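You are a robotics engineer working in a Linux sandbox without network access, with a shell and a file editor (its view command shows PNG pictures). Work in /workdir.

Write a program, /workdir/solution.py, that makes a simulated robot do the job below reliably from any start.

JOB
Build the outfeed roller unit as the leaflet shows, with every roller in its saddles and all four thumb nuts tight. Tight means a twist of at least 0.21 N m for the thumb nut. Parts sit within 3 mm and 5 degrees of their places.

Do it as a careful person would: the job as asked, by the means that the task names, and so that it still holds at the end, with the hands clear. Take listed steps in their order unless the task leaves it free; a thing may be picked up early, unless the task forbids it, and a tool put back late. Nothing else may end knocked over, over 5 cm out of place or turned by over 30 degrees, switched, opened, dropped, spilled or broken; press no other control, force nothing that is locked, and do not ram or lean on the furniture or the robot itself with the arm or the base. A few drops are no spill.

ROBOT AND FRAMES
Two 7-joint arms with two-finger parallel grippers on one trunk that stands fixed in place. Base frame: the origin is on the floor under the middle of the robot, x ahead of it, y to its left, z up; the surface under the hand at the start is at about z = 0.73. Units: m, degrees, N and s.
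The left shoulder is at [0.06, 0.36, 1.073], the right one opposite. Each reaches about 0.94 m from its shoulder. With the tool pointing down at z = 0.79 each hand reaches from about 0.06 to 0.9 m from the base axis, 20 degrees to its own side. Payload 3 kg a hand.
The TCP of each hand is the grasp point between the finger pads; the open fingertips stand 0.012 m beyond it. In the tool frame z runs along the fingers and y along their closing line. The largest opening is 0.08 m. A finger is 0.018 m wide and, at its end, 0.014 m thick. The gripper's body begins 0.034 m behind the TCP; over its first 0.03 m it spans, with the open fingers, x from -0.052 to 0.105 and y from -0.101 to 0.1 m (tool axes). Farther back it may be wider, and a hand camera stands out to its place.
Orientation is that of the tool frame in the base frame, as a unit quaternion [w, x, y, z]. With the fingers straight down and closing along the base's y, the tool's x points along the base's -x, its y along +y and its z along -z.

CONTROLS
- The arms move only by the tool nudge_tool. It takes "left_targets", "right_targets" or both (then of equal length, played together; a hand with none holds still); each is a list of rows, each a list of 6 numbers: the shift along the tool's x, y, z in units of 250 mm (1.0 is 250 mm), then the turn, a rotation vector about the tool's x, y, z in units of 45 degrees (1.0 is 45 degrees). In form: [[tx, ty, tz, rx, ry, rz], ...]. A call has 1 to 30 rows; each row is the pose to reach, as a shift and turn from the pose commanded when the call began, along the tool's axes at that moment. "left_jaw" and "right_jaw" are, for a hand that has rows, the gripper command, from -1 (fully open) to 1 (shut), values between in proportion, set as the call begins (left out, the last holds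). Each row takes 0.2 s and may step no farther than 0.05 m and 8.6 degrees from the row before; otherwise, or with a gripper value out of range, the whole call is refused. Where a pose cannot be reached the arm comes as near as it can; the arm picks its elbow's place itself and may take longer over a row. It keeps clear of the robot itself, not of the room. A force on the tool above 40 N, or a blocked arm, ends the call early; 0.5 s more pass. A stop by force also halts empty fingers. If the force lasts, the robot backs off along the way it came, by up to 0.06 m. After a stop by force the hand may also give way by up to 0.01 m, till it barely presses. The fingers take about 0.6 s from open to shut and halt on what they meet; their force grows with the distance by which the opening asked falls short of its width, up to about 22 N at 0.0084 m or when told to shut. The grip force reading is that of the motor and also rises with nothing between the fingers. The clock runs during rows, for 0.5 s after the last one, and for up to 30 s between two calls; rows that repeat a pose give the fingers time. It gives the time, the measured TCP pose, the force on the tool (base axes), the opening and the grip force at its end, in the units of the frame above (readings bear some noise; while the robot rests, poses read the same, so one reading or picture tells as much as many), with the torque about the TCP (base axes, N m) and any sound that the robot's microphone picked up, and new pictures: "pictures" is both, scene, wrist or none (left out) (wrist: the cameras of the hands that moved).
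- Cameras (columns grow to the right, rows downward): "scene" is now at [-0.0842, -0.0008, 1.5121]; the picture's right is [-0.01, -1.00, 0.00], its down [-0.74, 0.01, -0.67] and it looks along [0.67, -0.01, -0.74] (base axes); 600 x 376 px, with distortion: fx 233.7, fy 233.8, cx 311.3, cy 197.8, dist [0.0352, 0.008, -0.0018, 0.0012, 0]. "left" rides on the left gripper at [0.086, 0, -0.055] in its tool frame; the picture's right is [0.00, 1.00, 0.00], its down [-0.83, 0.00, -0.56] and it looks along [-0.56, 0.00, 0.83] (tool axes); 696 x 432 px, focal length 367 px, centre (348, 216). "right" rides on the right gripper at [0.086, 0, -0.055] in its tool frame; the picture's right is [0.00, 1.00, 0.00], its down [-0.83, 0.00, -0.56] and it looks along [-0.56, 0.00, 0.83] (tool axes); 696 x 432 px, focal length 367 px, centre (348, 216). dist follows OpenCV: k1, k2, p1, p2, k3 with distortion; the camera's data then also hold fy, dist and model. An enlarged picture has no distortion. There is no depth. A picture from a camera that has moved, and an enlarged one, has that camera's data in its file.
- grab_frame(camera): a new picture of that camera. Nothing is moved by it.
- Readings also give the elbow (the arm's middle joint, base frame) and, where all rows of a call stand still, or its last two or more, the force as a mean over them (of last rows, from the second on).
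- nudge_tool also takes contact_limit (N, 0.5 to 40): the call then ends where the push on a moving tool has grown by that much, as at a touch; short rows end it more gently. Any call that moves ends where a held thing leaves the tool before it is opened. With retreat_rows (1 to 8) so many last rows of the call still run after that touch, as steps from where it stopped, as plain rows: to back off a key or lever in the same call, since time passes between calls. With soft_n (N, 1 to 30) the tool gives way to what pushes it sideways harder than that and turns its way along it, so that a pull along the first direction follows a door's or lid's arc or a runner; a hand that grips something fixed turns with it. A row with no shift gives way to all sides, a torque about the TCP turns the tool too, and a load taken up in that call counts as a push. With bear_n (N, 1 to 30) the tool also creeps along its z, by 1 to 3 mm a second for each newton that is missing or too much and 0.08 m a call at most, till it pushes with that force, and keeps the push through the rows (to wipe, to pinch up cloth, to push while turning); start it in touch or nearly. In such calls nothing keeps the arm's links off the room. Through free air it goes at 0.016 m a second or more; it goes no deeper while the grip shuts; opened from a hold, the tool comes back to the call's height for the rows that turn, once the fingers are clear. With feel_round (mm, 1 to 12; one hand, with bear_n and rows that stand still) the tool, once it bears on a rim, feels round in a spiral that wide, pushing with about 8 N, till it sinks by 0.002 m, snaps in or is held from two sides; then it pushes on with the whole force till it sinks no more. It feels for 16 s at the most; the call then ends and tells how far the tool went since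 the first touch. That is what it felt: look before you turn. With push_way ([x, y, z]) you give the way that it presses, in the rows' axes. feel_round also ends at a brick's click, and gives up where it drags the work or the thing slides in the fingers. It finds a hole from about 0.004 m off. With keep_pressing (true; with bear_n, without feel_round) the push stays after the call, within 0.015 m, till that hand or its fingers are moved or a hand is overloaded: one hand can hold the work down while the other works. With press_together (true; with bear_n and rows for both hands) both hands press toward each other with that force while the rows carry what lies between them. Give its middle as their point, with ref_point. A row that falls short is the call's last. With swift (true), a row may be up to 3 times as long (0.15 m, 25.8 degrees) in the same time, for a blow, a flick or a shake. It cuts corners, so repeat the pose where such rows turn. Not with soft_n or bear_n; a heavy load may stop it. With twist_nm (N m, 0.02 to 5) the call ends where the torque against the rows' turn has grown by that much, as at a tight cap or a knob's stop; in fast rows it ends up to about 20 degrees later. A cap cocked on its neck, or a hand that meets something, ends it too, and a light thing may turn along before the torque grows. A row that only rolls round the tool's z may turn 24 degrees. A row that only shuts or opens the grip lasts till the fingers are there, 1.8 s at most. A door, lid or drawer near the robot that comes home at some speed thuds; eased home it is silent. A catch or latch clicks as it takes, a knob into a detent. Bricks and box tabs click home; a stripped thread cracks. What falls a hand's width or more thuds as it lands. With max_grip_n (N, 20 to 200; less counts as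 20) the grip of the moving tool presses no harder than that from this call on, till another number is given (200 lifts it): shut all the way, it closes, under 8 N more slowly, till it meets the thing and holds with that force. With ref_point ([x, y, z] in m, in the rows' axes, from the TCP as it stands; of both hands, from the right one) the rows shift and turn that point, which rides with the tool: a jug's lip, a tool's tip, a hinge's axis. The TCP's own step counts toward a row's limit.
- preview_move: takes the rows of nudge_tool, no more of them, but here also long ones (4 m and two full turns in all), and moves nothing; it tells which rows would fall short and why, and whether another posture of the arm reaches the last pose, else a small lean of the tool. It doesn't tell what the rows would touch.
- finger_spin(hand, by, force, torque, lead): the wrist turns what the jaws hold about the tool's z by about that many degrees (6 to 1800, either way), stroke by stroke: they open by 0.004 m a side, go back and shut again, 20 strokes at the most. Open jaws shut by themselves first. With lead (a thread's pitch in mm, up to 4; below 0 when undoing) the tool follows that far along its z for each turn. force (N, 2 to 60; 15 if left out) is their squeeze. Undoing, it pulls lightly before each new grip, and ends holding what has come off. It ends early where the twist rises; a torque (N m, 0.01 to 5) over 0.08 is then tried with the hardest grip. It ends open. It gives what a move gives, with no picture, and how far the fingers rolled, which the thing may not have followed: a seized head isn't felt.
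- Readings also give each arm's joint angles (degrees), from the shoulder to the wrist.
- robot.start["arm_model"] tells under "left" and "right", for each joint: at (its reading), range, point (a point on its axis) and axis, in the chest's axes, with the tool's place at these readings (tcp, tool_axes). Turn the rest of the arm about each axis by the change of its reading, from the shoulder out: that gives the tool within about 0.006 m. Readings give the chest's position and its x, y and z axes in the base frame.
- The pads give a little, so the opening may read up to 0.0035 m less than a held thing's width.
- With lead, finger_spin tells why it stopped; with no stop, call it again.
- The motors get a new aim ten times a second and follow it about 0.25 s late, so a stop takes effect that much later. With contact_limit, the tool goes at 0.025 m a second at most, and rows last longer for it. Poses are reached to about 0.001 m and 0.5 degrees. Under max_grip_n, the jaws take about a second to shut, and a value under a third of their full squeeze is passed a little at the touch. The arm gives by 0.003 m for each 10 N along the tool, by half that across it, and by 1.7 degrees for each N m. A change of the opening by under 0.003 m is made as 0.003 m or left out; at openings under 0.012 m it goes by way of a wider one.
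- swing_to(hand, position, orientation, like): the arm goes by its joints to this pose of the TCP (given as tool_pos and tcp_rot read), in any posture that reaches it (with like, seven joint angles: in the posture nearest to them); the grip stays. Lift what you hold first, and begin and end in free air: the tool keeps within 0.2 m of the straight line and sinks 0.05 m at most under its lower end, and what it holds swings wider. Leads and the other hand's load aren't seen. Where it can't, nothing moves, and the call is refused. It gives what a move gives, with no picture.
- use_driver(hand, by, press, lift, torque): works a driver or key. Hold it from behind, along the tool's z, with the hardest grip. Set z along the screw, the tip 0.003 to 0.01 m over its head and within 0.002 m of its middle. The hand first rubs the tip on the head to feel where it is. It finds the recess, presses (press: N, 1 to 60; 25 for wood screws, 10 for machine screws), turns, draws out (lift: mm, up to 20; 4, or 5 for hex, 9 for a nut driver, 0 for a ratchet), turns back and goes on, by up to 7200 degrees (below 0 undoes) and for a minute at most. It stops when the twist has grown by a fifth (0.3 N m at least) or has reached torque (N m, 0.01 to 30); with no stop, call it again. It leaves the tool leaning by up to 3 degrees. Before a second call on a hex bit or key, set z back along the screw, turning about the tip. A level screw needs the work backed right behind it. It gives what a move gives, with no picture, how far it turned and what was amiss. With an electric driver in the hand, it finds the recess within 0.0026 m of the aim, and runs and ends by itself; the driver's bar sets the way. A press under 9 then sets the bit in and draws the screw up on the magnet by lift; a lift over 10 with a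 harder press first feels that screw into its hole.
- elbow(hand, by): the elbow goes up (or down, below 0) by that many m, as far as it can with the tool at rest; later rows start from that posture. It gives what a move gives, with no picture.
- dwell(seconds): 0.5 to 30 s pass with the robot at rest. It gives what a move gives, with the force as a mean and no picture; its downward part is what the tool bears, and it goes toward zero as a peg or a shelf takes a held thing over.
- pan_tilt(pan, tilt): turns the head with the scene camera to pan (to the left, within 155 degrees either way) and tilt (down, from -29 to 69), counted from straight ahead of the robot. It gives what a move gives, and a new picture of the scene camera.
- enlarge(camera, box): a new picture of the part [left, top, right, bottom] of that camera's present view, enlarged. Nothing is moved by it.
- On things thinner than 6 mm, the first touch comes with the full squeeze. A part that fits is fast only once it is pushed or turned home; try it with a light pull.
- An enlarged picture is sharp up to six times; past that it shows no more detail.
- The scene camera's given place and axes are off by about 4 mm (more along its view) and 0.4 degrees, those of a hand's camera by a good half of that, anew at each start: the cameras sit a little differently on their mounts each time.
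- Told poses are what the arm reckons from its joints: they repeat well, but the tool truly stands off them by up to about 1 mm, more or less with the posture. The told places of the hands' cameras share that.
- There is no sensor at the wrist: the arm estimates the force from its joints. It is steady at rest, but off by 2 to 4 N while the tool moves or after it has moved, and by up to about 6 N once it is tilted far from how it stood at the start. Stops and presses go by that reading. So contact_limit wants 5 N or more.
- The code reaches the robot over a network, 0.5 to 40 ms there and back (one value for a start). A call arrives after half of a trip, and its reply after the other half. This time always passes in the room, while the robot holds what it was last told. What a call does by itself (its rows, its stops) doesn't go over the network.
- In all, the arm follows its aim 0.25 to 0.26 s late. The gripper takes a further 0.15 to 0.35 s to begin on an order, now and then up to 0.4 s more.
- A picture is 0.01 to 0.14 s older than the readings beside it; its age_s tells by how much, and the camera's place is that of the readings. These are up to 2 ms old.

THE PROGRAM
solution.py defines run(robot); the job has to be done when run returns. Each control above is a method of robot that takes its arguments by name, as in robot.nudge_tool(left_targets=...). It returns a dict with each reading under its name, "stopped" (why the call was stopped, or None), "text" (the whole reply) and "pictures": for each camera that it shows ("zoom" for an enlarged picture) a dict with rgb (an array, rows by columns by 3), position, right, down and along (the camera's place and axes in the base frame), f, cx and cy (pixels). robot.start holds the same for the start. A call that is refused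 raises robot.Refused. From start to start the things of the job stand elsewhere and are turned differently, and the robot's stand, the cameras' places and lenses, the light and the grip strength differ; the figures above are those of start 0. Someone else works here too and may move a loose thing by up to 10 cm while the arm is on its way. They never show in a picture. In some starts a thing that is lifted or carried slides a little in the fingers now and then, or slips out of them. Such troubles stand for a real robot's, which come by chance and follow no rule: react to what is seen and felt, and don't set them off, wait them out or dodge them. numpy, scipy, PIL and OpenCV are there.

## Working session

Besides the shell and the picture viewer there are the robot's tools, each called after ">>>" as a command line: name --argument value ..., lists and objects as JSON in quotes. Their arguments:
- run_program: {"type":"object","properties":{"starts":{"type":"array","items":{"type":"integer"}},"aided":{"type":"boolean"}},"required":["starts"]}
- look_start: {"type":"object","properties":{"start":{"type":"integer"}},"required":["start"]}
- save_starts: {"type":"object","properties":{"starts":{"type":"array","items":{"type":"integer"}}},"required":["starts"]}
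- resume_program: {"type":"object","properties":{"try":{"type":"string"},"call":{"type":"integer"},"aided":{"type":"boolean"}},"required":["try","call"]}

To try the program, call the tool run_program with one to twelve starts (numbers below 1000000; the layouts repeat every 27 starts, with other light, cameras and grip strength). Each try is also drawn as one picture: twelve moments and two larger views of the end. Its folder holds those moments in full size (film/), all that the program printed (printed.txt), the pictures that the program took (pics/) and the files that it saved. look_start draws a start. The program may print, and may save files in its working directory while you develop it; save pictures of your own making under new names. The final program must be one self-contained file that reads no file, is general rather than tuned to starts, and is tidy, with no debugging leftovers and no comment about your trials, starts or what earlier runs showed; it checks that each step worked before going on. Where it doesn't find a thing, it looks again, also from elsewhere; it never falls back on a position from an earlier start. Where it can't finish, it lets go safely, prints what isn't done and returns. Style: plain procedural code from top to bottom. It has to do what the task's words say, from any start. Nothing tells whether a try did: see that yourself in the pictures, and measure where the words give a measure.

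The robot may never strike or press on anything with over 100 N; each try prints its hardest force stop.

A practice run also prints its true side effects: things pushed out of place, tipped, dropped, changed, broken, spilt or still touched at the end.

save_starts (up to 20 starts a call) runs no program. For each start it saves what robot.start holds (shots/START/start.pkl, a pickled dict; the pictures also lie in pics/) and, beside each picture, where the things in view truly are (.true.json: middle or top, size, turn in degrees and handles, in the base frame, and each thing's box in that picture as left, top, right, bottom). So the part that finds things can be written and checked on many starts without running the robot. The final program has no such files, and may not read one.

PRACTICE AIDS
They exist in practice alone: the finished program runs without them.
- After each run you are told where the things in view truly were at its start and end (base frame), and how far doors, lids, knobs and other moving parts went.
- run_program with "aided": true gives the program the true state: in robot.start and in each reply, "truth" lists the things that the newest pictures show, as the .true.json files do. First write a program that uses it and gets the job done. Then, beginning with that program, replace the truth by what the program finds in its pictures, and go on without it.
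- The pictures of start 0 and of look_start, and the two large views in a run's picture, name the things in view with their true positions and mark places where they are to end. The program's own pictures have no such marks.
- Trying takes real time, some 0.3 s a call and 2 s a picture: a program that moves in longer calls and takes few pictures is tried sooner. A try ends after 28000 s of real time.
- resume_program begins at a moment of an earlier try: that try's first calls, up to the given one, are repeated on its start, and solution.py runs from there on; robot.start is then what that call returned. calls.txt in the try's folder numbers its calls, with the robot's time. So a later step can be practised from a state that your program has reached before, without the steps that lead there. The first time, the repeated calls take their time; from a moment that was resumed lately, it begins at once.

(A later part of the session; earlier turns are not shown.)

```bash
cd /workdir && cat src/j_planning.py src/l_job.py
```

```text
# ---------------------------------------------------------------- choosing grips and places

PAD = grid(np.arange(-7.5, 8, 1.5), (0,), np.arange(-4.5, 12, 1.5)) * MM
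LEEWAYS = np.array([7, 11, 17, 25]) * MM
PITCHES = np.arange(-30, 41, 1.5)
SLACK = combined(turns(Z, (0, -12, 12, -24, 24)), np.r_[[np.eye(3)], turns(X, (-14, 14)), turns(Y, (-14, 14))])


def grips_on(model, holds):
    """The ways to hold a part: tool poses in its frame, the widths held, and costs that grow as less of the pads bears."""
    poses, widths, costs = [], [], []
    for middle, across, width, deepest in holds:
        square = frame(np.multiply(middle, MM), np.c_[np.cross(across, np.roll(across, 1)), across, np.roll(across, 1)])
        offsets = grid((0, -4, 4), (0,), [-depth for depth in (3, 5.5, 8, 10, 12.5, 15) if depth <= deepest]) * MM
        grips = combined(square @ frame(rotation=turns(Y, np.arange(0, 360, 7.5))), frame(offsets))
        bearing = np.min([inside(model, apply(grips, PAD + side * (width / 2 - 1.5) * MM * Y)).mean(-1) for side in (-1, 1)], axis=0)
        for grip, share in zip(grips[bearing > 0.15], bearing[bearing > 0.15]):
            poses.append(grip)
            widths.append(width * MM)
            costs.append(0.6 / share + abs((inverse(grip) @ square)[0, 3]) / 0.005)
    return np.array(poses), np.array(widths), np.array(costs)


def tool_costs(job, hand, maps, poses, widths, least_room):
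    """What it costs to put the tool at these poses; infinite where it is out of reach or lacks room."""
    costs = np.where(lean_of(poses) < 56, 0, np.inf)
    costs[costs == 0] = strain(job, hand, poses[costs == 0])
    usable = np.isfinite(costs)
    room = headroom(job, hand, maps, poses[usable], np.broadcast_to(widths, costs.shape)[usable])
    costs[usable] += np.where(room > least_room, np.exp(-np.maximum(room, 0) / (2 * MM)), np.inf)
    return costs


def leeway_at(maps, poses, widths):
    """How much wider than these widths the fingers can open."""
    return LEEWAYS[np.cumprod([finger_room(maps, poses, widths + more) > 0 for more in LEEWAYS[1:]], axis=0).sum(0)]


def seat_places(job, model):
    """The free seats, each in all the ways that a part fits it."""
    seats = model.seats
    if model is NUT:
        seats = np.array([inverse(job.base.pose) @ within_reach(job, job.base.pose @ seat) for seat in seats])
    return combined(seats[free_seats(job, model)], frame(rotation=model.symmetries))


def seating_costs(job, hand, maps, model, grips, widths, least_room):
    """The cost of each place in the free seats for each grip. Nothing may lie on the seat; a nut has to lie on the
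    tool's axis, to be spun; and a rail held by its end hangs too loosely."""
    places = job.base.pose @ seat_places(job, model)
    costs = tool_costs(job, hand, maps, places[:, None] @ grips, widths + LEEWAYS[0], least_room)
    costs[height_over(maps.fine, places[:, None, :3, 3] + 6 * MM * spokes(Z, 4)) < -3 * MM] = np.inf
    if model is NUT:
        costs[:, (lean_of(grips) > 4) | (np.linalg.norm(inverse(grips)[:, :2, 3], axis=1) > 1.3 * MM)] = np.inf
    if model is RAIL:
        costs[:, abs(grips[:, 0, 3]) > 0.1] = np.inf
    return costs


def landing_costs(model, grips):
    """The cost of setting a part down, for each grip and pitch of the tool: it grows with the quarter turns that the
    part still lacks to stand upright, and with the angle by which it drops onto a face."""
    ups = np.einsum("sij,gjk,pk->gpsi", model.symmetries, grips[:, :3, :3], tool_turn(0, PITCHES)[:, 2], optimize=True)
    drop, quarters = arc(abs(ups).max((2, 3))), np.round(arc(ups[..., 2].max(2)) / 90)
    slope = 90 - arc(abs(ups[:, :, 0, 0])) if model.outline else 0
    too_far = np.maximum(drop - 23, 0) + np.maximum(slope - 1.5, 0)
    return 18 * quarters + (drop / 15) ** 2 + 10 * too_far + (PITCHES / 25) ** 2


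def best_grip(job, part, hand, holds, slack, maps):
    """The best of these holds, taken askew by any of these turns, such that the part can go to a seat or else be set
    down in a handier way. Grips that were tried at this place before are shunned."""
    model = part.model
    ground = cv2.erode(relief(job, part).fine, np.ones((11, 11)))
    gap = np.clip(height_over(ground, apply(part.pose, np.r_[model.corners, model.points])), -2.5 * MM, 3 * MM)
    near = Record(fine=maps.fine + gap, coarse=maps.coarse + gap)
    grips, widths, weakness = grips_on(model, holds)
    alike = model.symmetries[::3 if len(slack) > 1 and model is NUT else 1]
    poses = frame(part.pose[:3, 3], combined(slack, part.pose[:3, :3] @ alike))[:, None] @ grips
    costs = tool_costs(job, hand, near, poses, widths + LEEWAYS[0], 0)
    usable = np.isfinite(costs)
    if not usable.any():
        return []
    costs[usable] += 0.02 / leeway_at(near, poses[usable], np.broadcast_to(widths, costs.shape)[usable])
    costs += np.repeat((angle_of(slack) / 9) ** 2 + 3 * (len(slack) > 1), len(alike))[:, None]
    for tried in job.tried:
        if distance(tried, part.pose) < 0.1 and distance(tried, poses[usable]).min() < 0.01:
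            costs += 4 * np.exp(-(angle_of(tried[:3, :3].T @ poses[..., :3, :3]) / 18) ** 2)
    (usable,) = np.nonzero(usable.any(0))
    onward = np.minimum(seating_costs(job, hand, relief(job, part), model, grips[usable], widths[usable], 0.3 * MM).min(0),
                        7 + landing_costs(model, grips[usable]).min(1))
    total = costs.min(0)[usable] + weakness[usable] + onward
    best = usable[total.argmin()]
    pose = poses[costs[:, best].argmin(), best]
    return [Record(hand=hand, pose=pose, held=inverse(grips[best]), width=widths[best],
                   opening=widths[best] + leeway_at(near, pose, widths[best]), cost=total.min() + 0.3 * (hand != job.hand))]


def plan_grip(job, part, hands):
    """The best way to take a part, or None. If need be, a rail is taken by an end, and a small part a little askew."""
    holds, maps = part.model.holds, relief(job, part)
    plans = [plan for hand in hands for plan in best_grip(job, part, hand, holds, SLACK[:1], maps)]
    if all(plan.cost > 16 for plan in plans):
        if part.model is RAIL:
            maps.fine = np.maximum(maps.fine, relief(job).fine - 2.5 * MM)
            plans += [plan for hand in hands for plan in best_grip(job, part, hand, END_HOLDS, SLACK[:1], maps)]
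        elif not part.model.outline:
            plans += [plan for hand in hands for plan in best_grip(job, part, hand, holds, SLACK[1:], maps)]
    return min(plans, key=lambda plan: plan.cost, default=None)


def plan_seat(job, hand):
    """The seat for the carried part and its place there, in the base's frame; None if no seat can be reached."""
    part = job.load
    costs = seating_costs(job, hand, relief(job), part.model, inverse(part.held)[None], np.array([part.width]), -1.5 * MM)[:, 0]
    costs += 1.5 * part.tries * job.chance.random(len(costs))
    return seat_places(job, part.model)[costs.argmin()] if np.isfinite(costs.min()) else None


def plan_rest(job, hand):
    """The tool's pose to set the carried part down: on a level place with room around it, within reach of a hand that
    also reaches a free seat, and if it lies on its side, then with its top towards the robot."""
    part, maps, count = job.load, relief(job), 4000
    landing = landing_costs(part.model, inverse(part.held)[None])[0]
    choice = job.chance.choice(np.flatnonzero(landing < landing.min() + 5), count)
    yaws = job.chance.normal(90 * job.chance.integers(0, 4, count), 8 if part.model.outline else 25)
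    places = frame(apply(job.base.pose, job.chance.uniform((-0.37, -0.16, 0), (0.37, 0.16, 0), (count, 3))),
                   tool_turn(yaws, PITCHES[choice]) @ part.held[:3, :3])
    body = apply(places, np.r_[part.model.corners, part.model.points[::3], 0.5 * part.model.corners])
    poses = raised(places, -height_over(maps.fine, body)) @ inverse(part.held)
    costs = landing[choice] + 4 * places[:, 0, 2] + tool_costs(job, hand, maps, poses, part.width + LEEWAYS[0], 0)
    for margin, bump, cost in ((3, 2.5, 100), (14, 2.5, 6), (28, 2.5, 4), (55, 45, 6)):
        square = np.ones((2 * margin + 1,) * 2)
        level = heights_at(cv2.dilate(maps.fine, square), body).max(1) - heights_at(cv2.erode(maps.fine, square), body).min(1)
        costs += cost * (level > bump * MM)
    upright = frame((poses @ part.held)[:, :3, 3], tool_turn())
    seats = job.base.pose @ seat_places(job, part.model)
    onward = [np.minimum(strain(job, either, upright), 20)
              + 100 * max(distance(seats, frame(job.shoulders[either])).min(initial=2) - 0.8, 0) for either in HANDS]
    costs += np.min(onward, axis=0) + 0.1 * np.max(onward, axis=0) + 4 * distance(poses, tool_pose(job, hand))
    return poses[costs.argmin()] if costs.min() < 95 else part.origin @ inverse(part.held)


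# ---------------------------------------------------------------- the job

def new_job(robot):
    """All that the program knows, as it stands at the start."""
    start = robot.start
    job = Record(robot=robot, readings=dict(start), things=[], tried=[], base=None, load=None, last_seen=None, floor=TABLE,
                 hand="right", chance=np.random.default_rng(0), shoulders={}, mounts={}, corrections={}, shots={}, lenses={})
    for hand in HANDS:
        job.shoulders[hand] = np.add(start["arm_model"][hand]["point"][0], start["chest position"])
        job.mounts[hand] = inverse(tool_pose(job, hand)) @ camera_pose(start["pictures"][hand])
        job.corrections[hand], job.shots[hand] = np.eye(4), []
        job.lenses[hand] = in_tool_frame(tool_view(job, hand, start["pictures"][hand]))
    return job


def fit_all(job, model):
    """Seats all parts of a kind, the nearest first, but those last that give trouble. Tells whether that worked."""
    searches = 0
    for _ in range(12 + 6 * model.count):
        if not job.base.seen and not survey(job, job.base.pose[:3, 3]):
            break
        if job.last_seen is not None:
            search_near(job, model)
        if not free_seats(job, model):
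            break
        if all(part.tries >= 6 for part in loose_parts(job, model)):
            if searches == 4:
                break
            searches += 1
            search(job, model)
        if loose_parts(job, model):
            fit_part(job, min(loose_parts(job, model), key=lambda part: (part.tries // 3, distance(part.pose, job.base.pose))))
    return not free_seats(job, model)


def build(job):
    """Goes through the leaflet's steps, as far as they succeed."""
    middle = overview(job)
    if not survey(job, middle) and not survey(job, middle, 0.33, 0.6):
        return
    for model in PARTS:
        if not fit_all(job, model):
            return
    for nut in things_of(job, NUT):
        if not nut.tight:
            tighten(job, nut)


def clear_hands(job):
    """Sets down what is still held, and takes both arms away from the work."""
    for hand in (job.hand, other_hand(job.hand)):
        try:
            if job.load is not None:
                set_down(job, hand)
            park(job, hand)
        except Exception as trouble:
            print(f"The {hand} hand may not be clear: {trouble!r}")
            job.load = None


def report(job):
    missing = [f"{len(free_seats(job, model))} x {model.name} not in place" for model in PARTS if free_seats(job, model)]
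    missing += ["a thumb nut not tight" for nut in things_of(job, NUT) if nut.seat is not None and not nut.tight]
    print("Not done: " + ", ".join(missing) if missing else "The roller unit is built and its thumb nuts are tight.")


def run(robot):
    job = new_job(robot)
    try:
        for hand in HANDS:
            park(job, hand)
            calibrate(job, hand, [doubled_picture(job, hand)])
        build(job)
    except Exception as trouble:
        print("Stopped:", repr(trouble))
    clear_hands(job)
    report(job)
```

```bash
cd /workdir && cat src/f_motion.py src/g_room.py src/h_looking.py
```

```text
# ---------------------------------------------------------------- moving the arms

HANDS = ("left", "right")
SIDE = {"left": 1, "right": -1}
DOWN = np.diag([-1.0, 1.0, -1.0])
FULL_OPENING = 0.08


class Stuck(Exception):
    """An arm can't be got out of the way."""


def other_hand(hand):
    return HANDS[hand == "left"]


def note(job, reply):
    job.readings.update(reply)
    return reply


def tool_pose(job, hand):
    w, x, y, z = job.readings[hand + "_tcp_rot"]
    return frame(job.readings[hand + "_tool_pos"], Rotation.from_quat([x, y, z, w]).as_matrix())


def opening(job, hand):
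    return job.readings[hand + "_grip_width"]


def tool_turn(yaw=0, pitch=0):
    """Fingers down, with the camera towards the robot at yaw 0; pitch lifts the camera's side."""
    return turn(Z, yaw) @ DOWN @ turn(Y, pitch)


def between(start, end, step=0.045, swing=8.0):
    """The poses that lead from one pose to another in steps of at most that many metres and degrees."""
    shift, twist = (end - start)[:3, 3], Rotation.from_matrix(end[:3, :3] @ start[:3, :3].T).as_rotvec()
    count = int(max(np.linalg.norm(shift) / step, np.degrees(np.linalg.norm(twist)) / swing)) + 1
    shares = np.arange(1, count + 1)[:, None] / count
    return list(frame(start[:3, 3] + shares * shift, rotation_by(shares * twist) @ start[:3, :3]))


def rows_to(job, hand, poses):
    relative = inverse(tool_pose(job, hand)) @ np.array(poses)
    return np.c_[relative[:, :3, 3] / 0.25, Rotation.from_matrix(relative[:, :3, :3]).as_rotvec(degrees=True) / 45].tolist()


def jaw_order(hand, width):
    return {} if width is None else {hand + "_jaw": float(np.clip(1 - 2 * width / FULL_OPENING, -1, 1))}


def move(job, hand, *goals, width=None, step=0.045, **options):
    """Takes the tool through the goals. Tells whether it got to the last one without a stop."""
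    poses = []
    for start, end in zip((tool_pose(job, hand),) + goals, goals):
        poses += between(start, end, step)
    poses.append(poses[-1])
    for part in np.array_split(poses, (len(poses) + 29) // 30):
        rows = {hand + "_targets": rows_to(job, hand, part)}
        reply = note(job, job.robot.nudge_tool(**rows, **jaw_order(hand, width), **options))
        if reply["stopped"] or distance(tool_pose(job, hand), part[-1]) > 6 * MM:
            return False
    return True


def set_jaws(job, hand, width, **options):
    note(job, job.robot.nudge_tool(**{hand + "_targets": [[0] * 6]}, **jaw_order(hand, width), **options))
    return opening(job, hand)


# ---------------------------------------------------------------- reach and room

WRIST_BACK, WRIST_ASIDE, UPPER_ARM, LOWER_ARM = 0.207, 0.088, 0.3266, 0.3928
FINGER = np.r_[grid((-6, -2, 2, 6), (0, 5, 10, 14.5), (12,)), grid((-9, 9), (0, 5, 10, 14.5), (9, 2, -6)),
               grid((-10, 0, 10), (8, 21), (-15,)), grid((-11, 0, 11), (12, 27), (-25,))] * MM
PALM = np.r_[grid((-21, -7, 7, 21), np.linspace(-98, 98, 15), (-34,)), grid((-30, 30), np.linspace(-98, 98, 15), (-50, -90)),
             grid((-50, -36), (-30, -15, 0, 15, 30), (-35, -75)),
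             [(x, y, z) for y in (-12, 0, 12) for x, z in ((45, -62), (60, -62), (76, -60), (95, -47), (108, -68))],
             np.concatenate([48 * spokes(Z, 12) + (0, 0, z) for z in (-115, -150, -190)])] * MM
FOREARM = grid(np.arange(-0.03, 0.25, 0.025), np.arange(-0.1, 0.11, 0.025))


def wrist_of(job, hand, poses):
    fingers = poses[..., :3, 2]
    behind = poses[..., :3, 3] - WRIST_BACK * fingers
    return behind + WRIST_ASIDE * unit(np.cross(fingers, np.cross(job.shoulders[hand] - behind, fingers)))


def lean_of(poses):
    return arc(-poses[..., 2, 2])


def posture(job, hand, poses):
    """Roughly the joint angles at which an arm, with its elbow up, holds the tool at these poses."""
    out = wrist_of(job, hand, poses) - job.shoulders[hand]
    stretch, out = np.linalg.norm(out, axis=-1), unit(out)
    at_shoulder, at_wrist = (arc((near ** 2 + stretch ** 2 - far ** 2) / (2 * near * stretch))
                             for near, far in ((UPPER_ARM, LOWER_ARM), (LOWER_ARM, UPPER_ARM)))
    heading = -SIDE[hand] * np.degrees(np.arctan2(out[..., 1], out[..., 0]))
    local = np.einsum("...i,...ij->...j", out, poses[..., :3, :3])
    roll = SIDE[hand] * np.degrees(np.arctan2(-local[..., 1], -local[..., 0]))
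    return np.stack([heading, arc(out[..., 2]) - at_shoulder - 14.6, 0 * roll, at_shoulder + at_wrist + 26.7, 0 * roll,
                     arc(local[..., 2]) - at_wrist - 12.1, (roll + 225) % 360 - 225], axis=-1)


def strain(job, hand, poses):
    """How awkward tool poses are for an arm; infinite where it can't take them."""
    stretch, lean = np.linalg.norm(wrist_of(job, hand, poses) - job.shoulders[hand], axis=-1), lean_of(poses)
    joints = posture(job, hand, poses)
    bend, roll = joints[..., 5], abs(joints[..., 6] + 45)
    cost = ((lean / 25) ** 2 + (np.maximum(stretch - 0.68, 0) / 0.018) ** 2 + (np.maximum(roll - 90, 0) / 40) ** 2
            + np.maximum(9 - bend, 0) * lean / 400)
    possible = ((stretch < UPPER_ARM + LOWER_ARM - 2 * MM) & (stretch > 0.27) & (roll < 148) & (bend > -25) & (lean < 56)
                & (SIDE[hand] * poses[..., 1, 3] > -0.25))
    return np.where(possible, cost, np.inf)


def within_reach(job, pose):
    """An upright pose, tipped by up to 3 degrees towards the nearer shoulder if it lies at the very end of its reach."""
    out = min(((pose[:3, 3] - shoulder) * (1, 1, 0) for shoulder in job.shoulders.values()), key=np.linalg.norm)
    excess = np.linalg.norm(out) - (UPPER_ARM + LOWER_ARM + WRIST_ASIDE - 0.012)
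    return frame(pose[:3, 3], rotation_by(np.cross(unit(out), Z) * np.clip(excess / WRIST_BACK, 0, 0.052)) @ pose[:3, :3])


def relief(job, without=None):
    """Maps of the height of all that is on the table, in cells of a millimetre: a fine one for the fingers, which
    leaves one thing out, and a coarse one for the rest of the hand."""
    heights = np.full(np.round(np.multiply(CELLS, CELL / MM)).astype(int), job.floor, np.float32)
    for thing in job.things:
        if thing is not without:
            emboss(heights, thing)
    fine = cv2.dilate(heights, np.ones((5, 5)))
    if without in job.things:
        emboss(heights, without)
    return Record(fine=fine, coarse=cv2.dilate(heights, np.ones((17, 17))))


def emboss(heights, thing):
    for solid in (moved_solid(solid, thing.pose) for solid in thing.model.solids):
        cells = (solid.corners[:, :2] - CORNER) / MM
        low, high = (np.clip(ends, 0, heights.shape).astype(int) for ends in (cells.min(0), cells.max(0) + 2))
        x, y = (CORNER[i] + np.arange(low[i], high[i]) * MM for i in (0, 1))
        upward = solid.normals[:, 2] + 1e-6
        levels = (solid.offsets - x[:, None, None] * solid.normals[:, 0] - y[:, None] * solid.normals[:, 1]) / upward
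        top, bottom = levels[..., upward > 0].min(-1), levels[..., upward < 0].max(-1)
        part = heights[low[0]:high[0], low[1]:high[1]]
        np.maximum(part, np.where(top > bottom, top, 0), out=part, casting="unsafe")


def heights_at(heights, points):
    cells = np.clip(np.round((points[..., :2] - CORNER) / MM).astype(int), 0, np.subtract(heights.shape, 1))
    return heights[cells[..., 0], cells[..., 1]]


def height_over(heights, points):
    return (points[..., 2] - heights_at(heights, points)).min(-1)


def finger_room(maps, poses, widths):
    one = FINGER + np.multiply.outer(np.divide(widths, 2), Y)[..., None, :]
    return height_over(maps.fine, apply(poses, np.concatenate([one, one * (1, -1, 1)], axis=-2))) - 1.2 * MM


def headroom(job, hand, maps, poses, widths):
    """How far the tool could sink from these poses before fingers, palm or forearm come too near to something."""
    wrist = wrist_of(job, hand, poses)[..., None, :]
    back = unit(job.shoulders[hand] - wrist)
    underside = wrist + FOREARM[:, :1] * back + FOREARM[:, 1:] * unit(np.cross(back, Z)) - 0.06 * Z
    body = np.concatenate([apply(poses, PALM), underside], axis=-2)
    return np.minimum(finger_room(maps, poses, widths), height_over(maps.coarse, body) - 3 * MM)


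def room_for(job, hand, maps, poses, width):
    """The headroom of a hand, together with the part that it carries."""
    room = headroom(job, hand, maps, poses, width)
    if job.load is None:
        return room
    body = np.r_[job.load.model.points, job.load.model.corners]
    return np.minimum(room, height_over(maps.coarse, apply(poses @ job.load.held, body)))


def swing_over(job, hand, goal):
    """Rises and swings the arm over a goal, so high that hand and load pass over all even if they tilt on the way.
    Tells whether it got there."""
    start = tool_pose(job, hand)
    span = 0.1 if job.load is None else max(np.linalg.norm(apply(job.load.held, job.load.model.corners), axis=1).max(), 0.1)
    level = job.floor + 0.17 + span * np.sin(np.radians(min(lean_of(start) + lean_of(goal), 90)))
    if start[2, 3] < level - 0.01:
        move(job, hand, raised(start, level - start[2, 3]))
        if job.readings["stopped"] or tool_pose(job, hand)[2, 3] < level - 0.04:
            return False
    over = raised(goal, max(level - goal[2, 3], 0))
    try:
        note(job, job.robot.swing_to(hand=hand, position=over[:3, 3].tolist(), like=posture(job, hand, over).tolist(),
                                     orientation=np.roll(Rotation.from_matrix(over[:3, :3]).as_quat(), 1).tolist()))
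    except job.robot.Refused:
        job.readings["stopped"] = None
    return distance(tool_pose(job, hand), over) < 0.01


def park(job, hand):
    """Takes an arm to its place of rest. Where no swing leads there, it first goes a part of the way straight."""
    home = frame((0.35, 0.5 * SIDE[hand], 1.05), tool_turn())
    for _ in range(4):
        if distance(tool_pose(job, hand), home) < 0.02 or swing_over(job, hand, home) and move(job, hand, home):
            return
        start = tool_pose(job, hand)
        move(job, hand, raised(start, 0.05), *between(raised(start, 0.05), raised(home, 0.05))[:4])
    raise Stuck(f"the {hand} arm doesn't get to its place of rest")


def travel(job, hand, goal, width=None, clearance=-np.inf):
    """Parks the other arm and goes to a goal, which is raised till it has that clearance. A short way is taken as low
    as things allow, a long one by a swing, if need be from the place of rest. Tells whether it got there."""
    park(job, other_hand(hand))
    start, maps, wide = tool_pose(job, hand), relief(job), max(opening(job, hand), width or 0)
    goal = raised(goal, max(clearance - room_for(job, hand, maps, goal, wide), 0))
    if np.linalg.norm((goal - start)[:2, 3]) < 0.12 and angle_of(start[:3, :3].T @ goal[:3, :3]) < 25:
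        lift = 6 * MM - room_for(job, hand, maps, np.array([start] + between(start, goal, 0.006, 2)), wide).min()
        detour = [raised(start, lift), raised(goal, lift)] if lift > 0 else []
        return move(job, hand, *detour, goal, width=width, step=0.03)
    if not swing_over(job, hand, goal):
        if job.readings["stopped"]:
            return False
        park(job, hand)
        if not swing_over(job, hand, goal):
            return False
    return move(job, hand, goal, width=width, step=0.04)


# ---------------------------------------------------------------- looking

def tool_view(job, hand, picture):
    """A view through a hand's camera, without the fingers, and with the tool's pose at that moment."""
    view = make_view(picture, job.corrections[hand])
    view.tool = view.pose @ inverse(job.mounts[hand] @ job.corrections[hand])
    half = opening(job, hand) / 2 / MM
    finger = [grid((-10.5, 10.5), half + np.array([-1, 16]), (-8, 13)),
              np.r_[grid((-11, 11), half + np.array([5, 17]), (-5,)), grid((-13, 13), half + np.array([11, 30]), (-25, -34))]]
    return masked_view(view, [apply(view.tool, corners * (1, side, 1) * MM) for corners in finger for side in (-1, 1)])


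def in_tool_frame(view):
    return moved_view(view, inverse(view.tool))


def picture_from(job, hand, reply):
    """A hand camera's picture, with its place reckoned from the tool's reading, by which the arm is steered."""
    (picture,) = note(job, reply)["pictures"].values()
    return {**picture, "position": (tool_pose(job, hand) @ job.mounts[hand])[:3, 3]}


def snap(job, hand):
    return tool_view(job, hand, picture_from(job, hand, job.robot.grab_frame(camera=hand)))


def look_from(job, hand, pose):
    """A view from that pose, or from over it, with the empty fingers wide open."""
    travel(job, hand, pose, FULL_OPENING, clearance=0.012)
    if opening(job, hand) < FULL_OPENING - 2 * MM:
        set_jaws(job, hand, FULL_OPENING)
    return snap(job, hand)


def joined(left, right):
    """Two pictures side by side, the second made as bright as the first along the seam."""
    return np.hstack([left, right * np.median((left[:, -1] + 1.0) / (right[:, 0] + 1.0))])


def doubled_picture(job, hand):
    """A picture of twice the camera's resolution, put together from its four enlarged quarters."""
    high, wide = (size // 2 for size in job.lenses[hand].open.shape)
    quarters = [picture_from(job, hand, job.robot.enlarge(camera=hand, box=[left, top, left + wide, top + high]))
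                for top in (0, high) for left in (0, wide)]
    halves = [joined(left["rgb"], right["rgb"]).swapaxes(0, 1) for left, right in (quarters[:2], quarters[2:])]
    return {**quarters[0], "rgb": np.ascontiguousarray(joined(*halves).swapaxes(0, 1).clip(0, 255), np.uint8)}


def calibrate(job, hand, pictures):
    """Finds how a hand's camera really sits, from where its pictures show the open fingers."""
    job.shots[hand] = (job.shots[hand] + pictures)[-8:]
    mount = job.mounts[hand]
    views = [moved_view(view, mount @ inverse(view.pose)) for view in map(make_view, job.shots[hand])]
    starts = frame(grid((-3.5, 0, 3.5), (-3.5, 0, 3.5), (-6, -2, 2, 6)) @ mount[:3, :3].T * MM)
    fingers = best_fit(views, FINGERS, starts, tolerance=0.15 * MM, reaches=(2.5, 1.6, 1, 0.6, 0.4, 0.3),
                       trust=(4, 4, 4, 0.2, 0.2, 0.2), prior=np.eye(4))
    job.corrections[hand] = inverse(mount) @ inverse(fingers.pose) @ mount


def viewpoints(job, points, height, need):
    """Hands and tool poses, at about that height, from which the cameras see each point as often as needed."""
    low, high = points.min(0) - 0.25 * height, points.max(0) + 0.25 * height
    eyes = np.c_[job.chance.uniform(low[:2], high[:2], (2500, 2)), np.full(2500, job.floor + height)]
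    turned = tool_turn(job.chance.uniform(0, 360, 2500), job.chance.uniform(0, 35, 2500))
    maps, offers = relief(job), []
    for hand in HANDS:
        lens = job.lenses[hand]
        poses = frame(eyes - turned @ lens.eye, turned)
        cost = strain(job, hand, poses)
        usable = cost < 4
        usable[usable] = headroom(job, hand, maps, poses[usable], FULL_OPENING) > 0.03
        seen = in_sight(lens, project(lens, apply(inverse(poses[usable]), points))[0])
        seen &= np.linalg.norm(points - eyes[usable, None], axis=-1) < 1.45 * height
        offers += zip([hand] * len(seen), poses[usable], eyes[usable], seen, 1 - 0.03 * cost[usable])
    hands, poses, eyes, seen, worth = (np.array(column) for column in zip(*offers))
    wanted, chosen = np.full(len(points), float(need)), []
    while len(chosen) < 16:
        gain = seen @ np.maximum(wanted, 0) * worth * np.where(hands == job.hand, 1.1, 1)
        if gain.max() < 0.04 * len(points):
            break
        best = gain.argmax()
        chosen.append((str(hands[best]), poses[best]))
        wanted -= seen[best]
        worth = worth * np.clip(np.linalg.norm(eyes - eyes[best], axis=-1) / (0.45 * height), 0, 1)
    return sorted(chosen, key=lambda choice: (choice[0] != job.hand, SIDE[choice[0]] * choice[1][1, 3]))


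def look_over(job, points, height, need):
    """Views of the points from several places; from high up they are taken at double resolution."""
    views = []
    for hand, group in itertools.groupby(viewpoints(job, points, height, need), key=lambda choice: choice[0]):
        job.hand, shots = hand, []
        for _, pose in group:
            if height < 0.25:
                views.append(look_from(job, hand, pose))
            else:
                travel(job, hand, pose, FULL_OPENING)
                shots.append(doubled_picture(job, hand))
        if shots:
            calibrate(job, hand, shots)
            views += [tool_view(job, hand, picture) for picture in shots]
    return views
```

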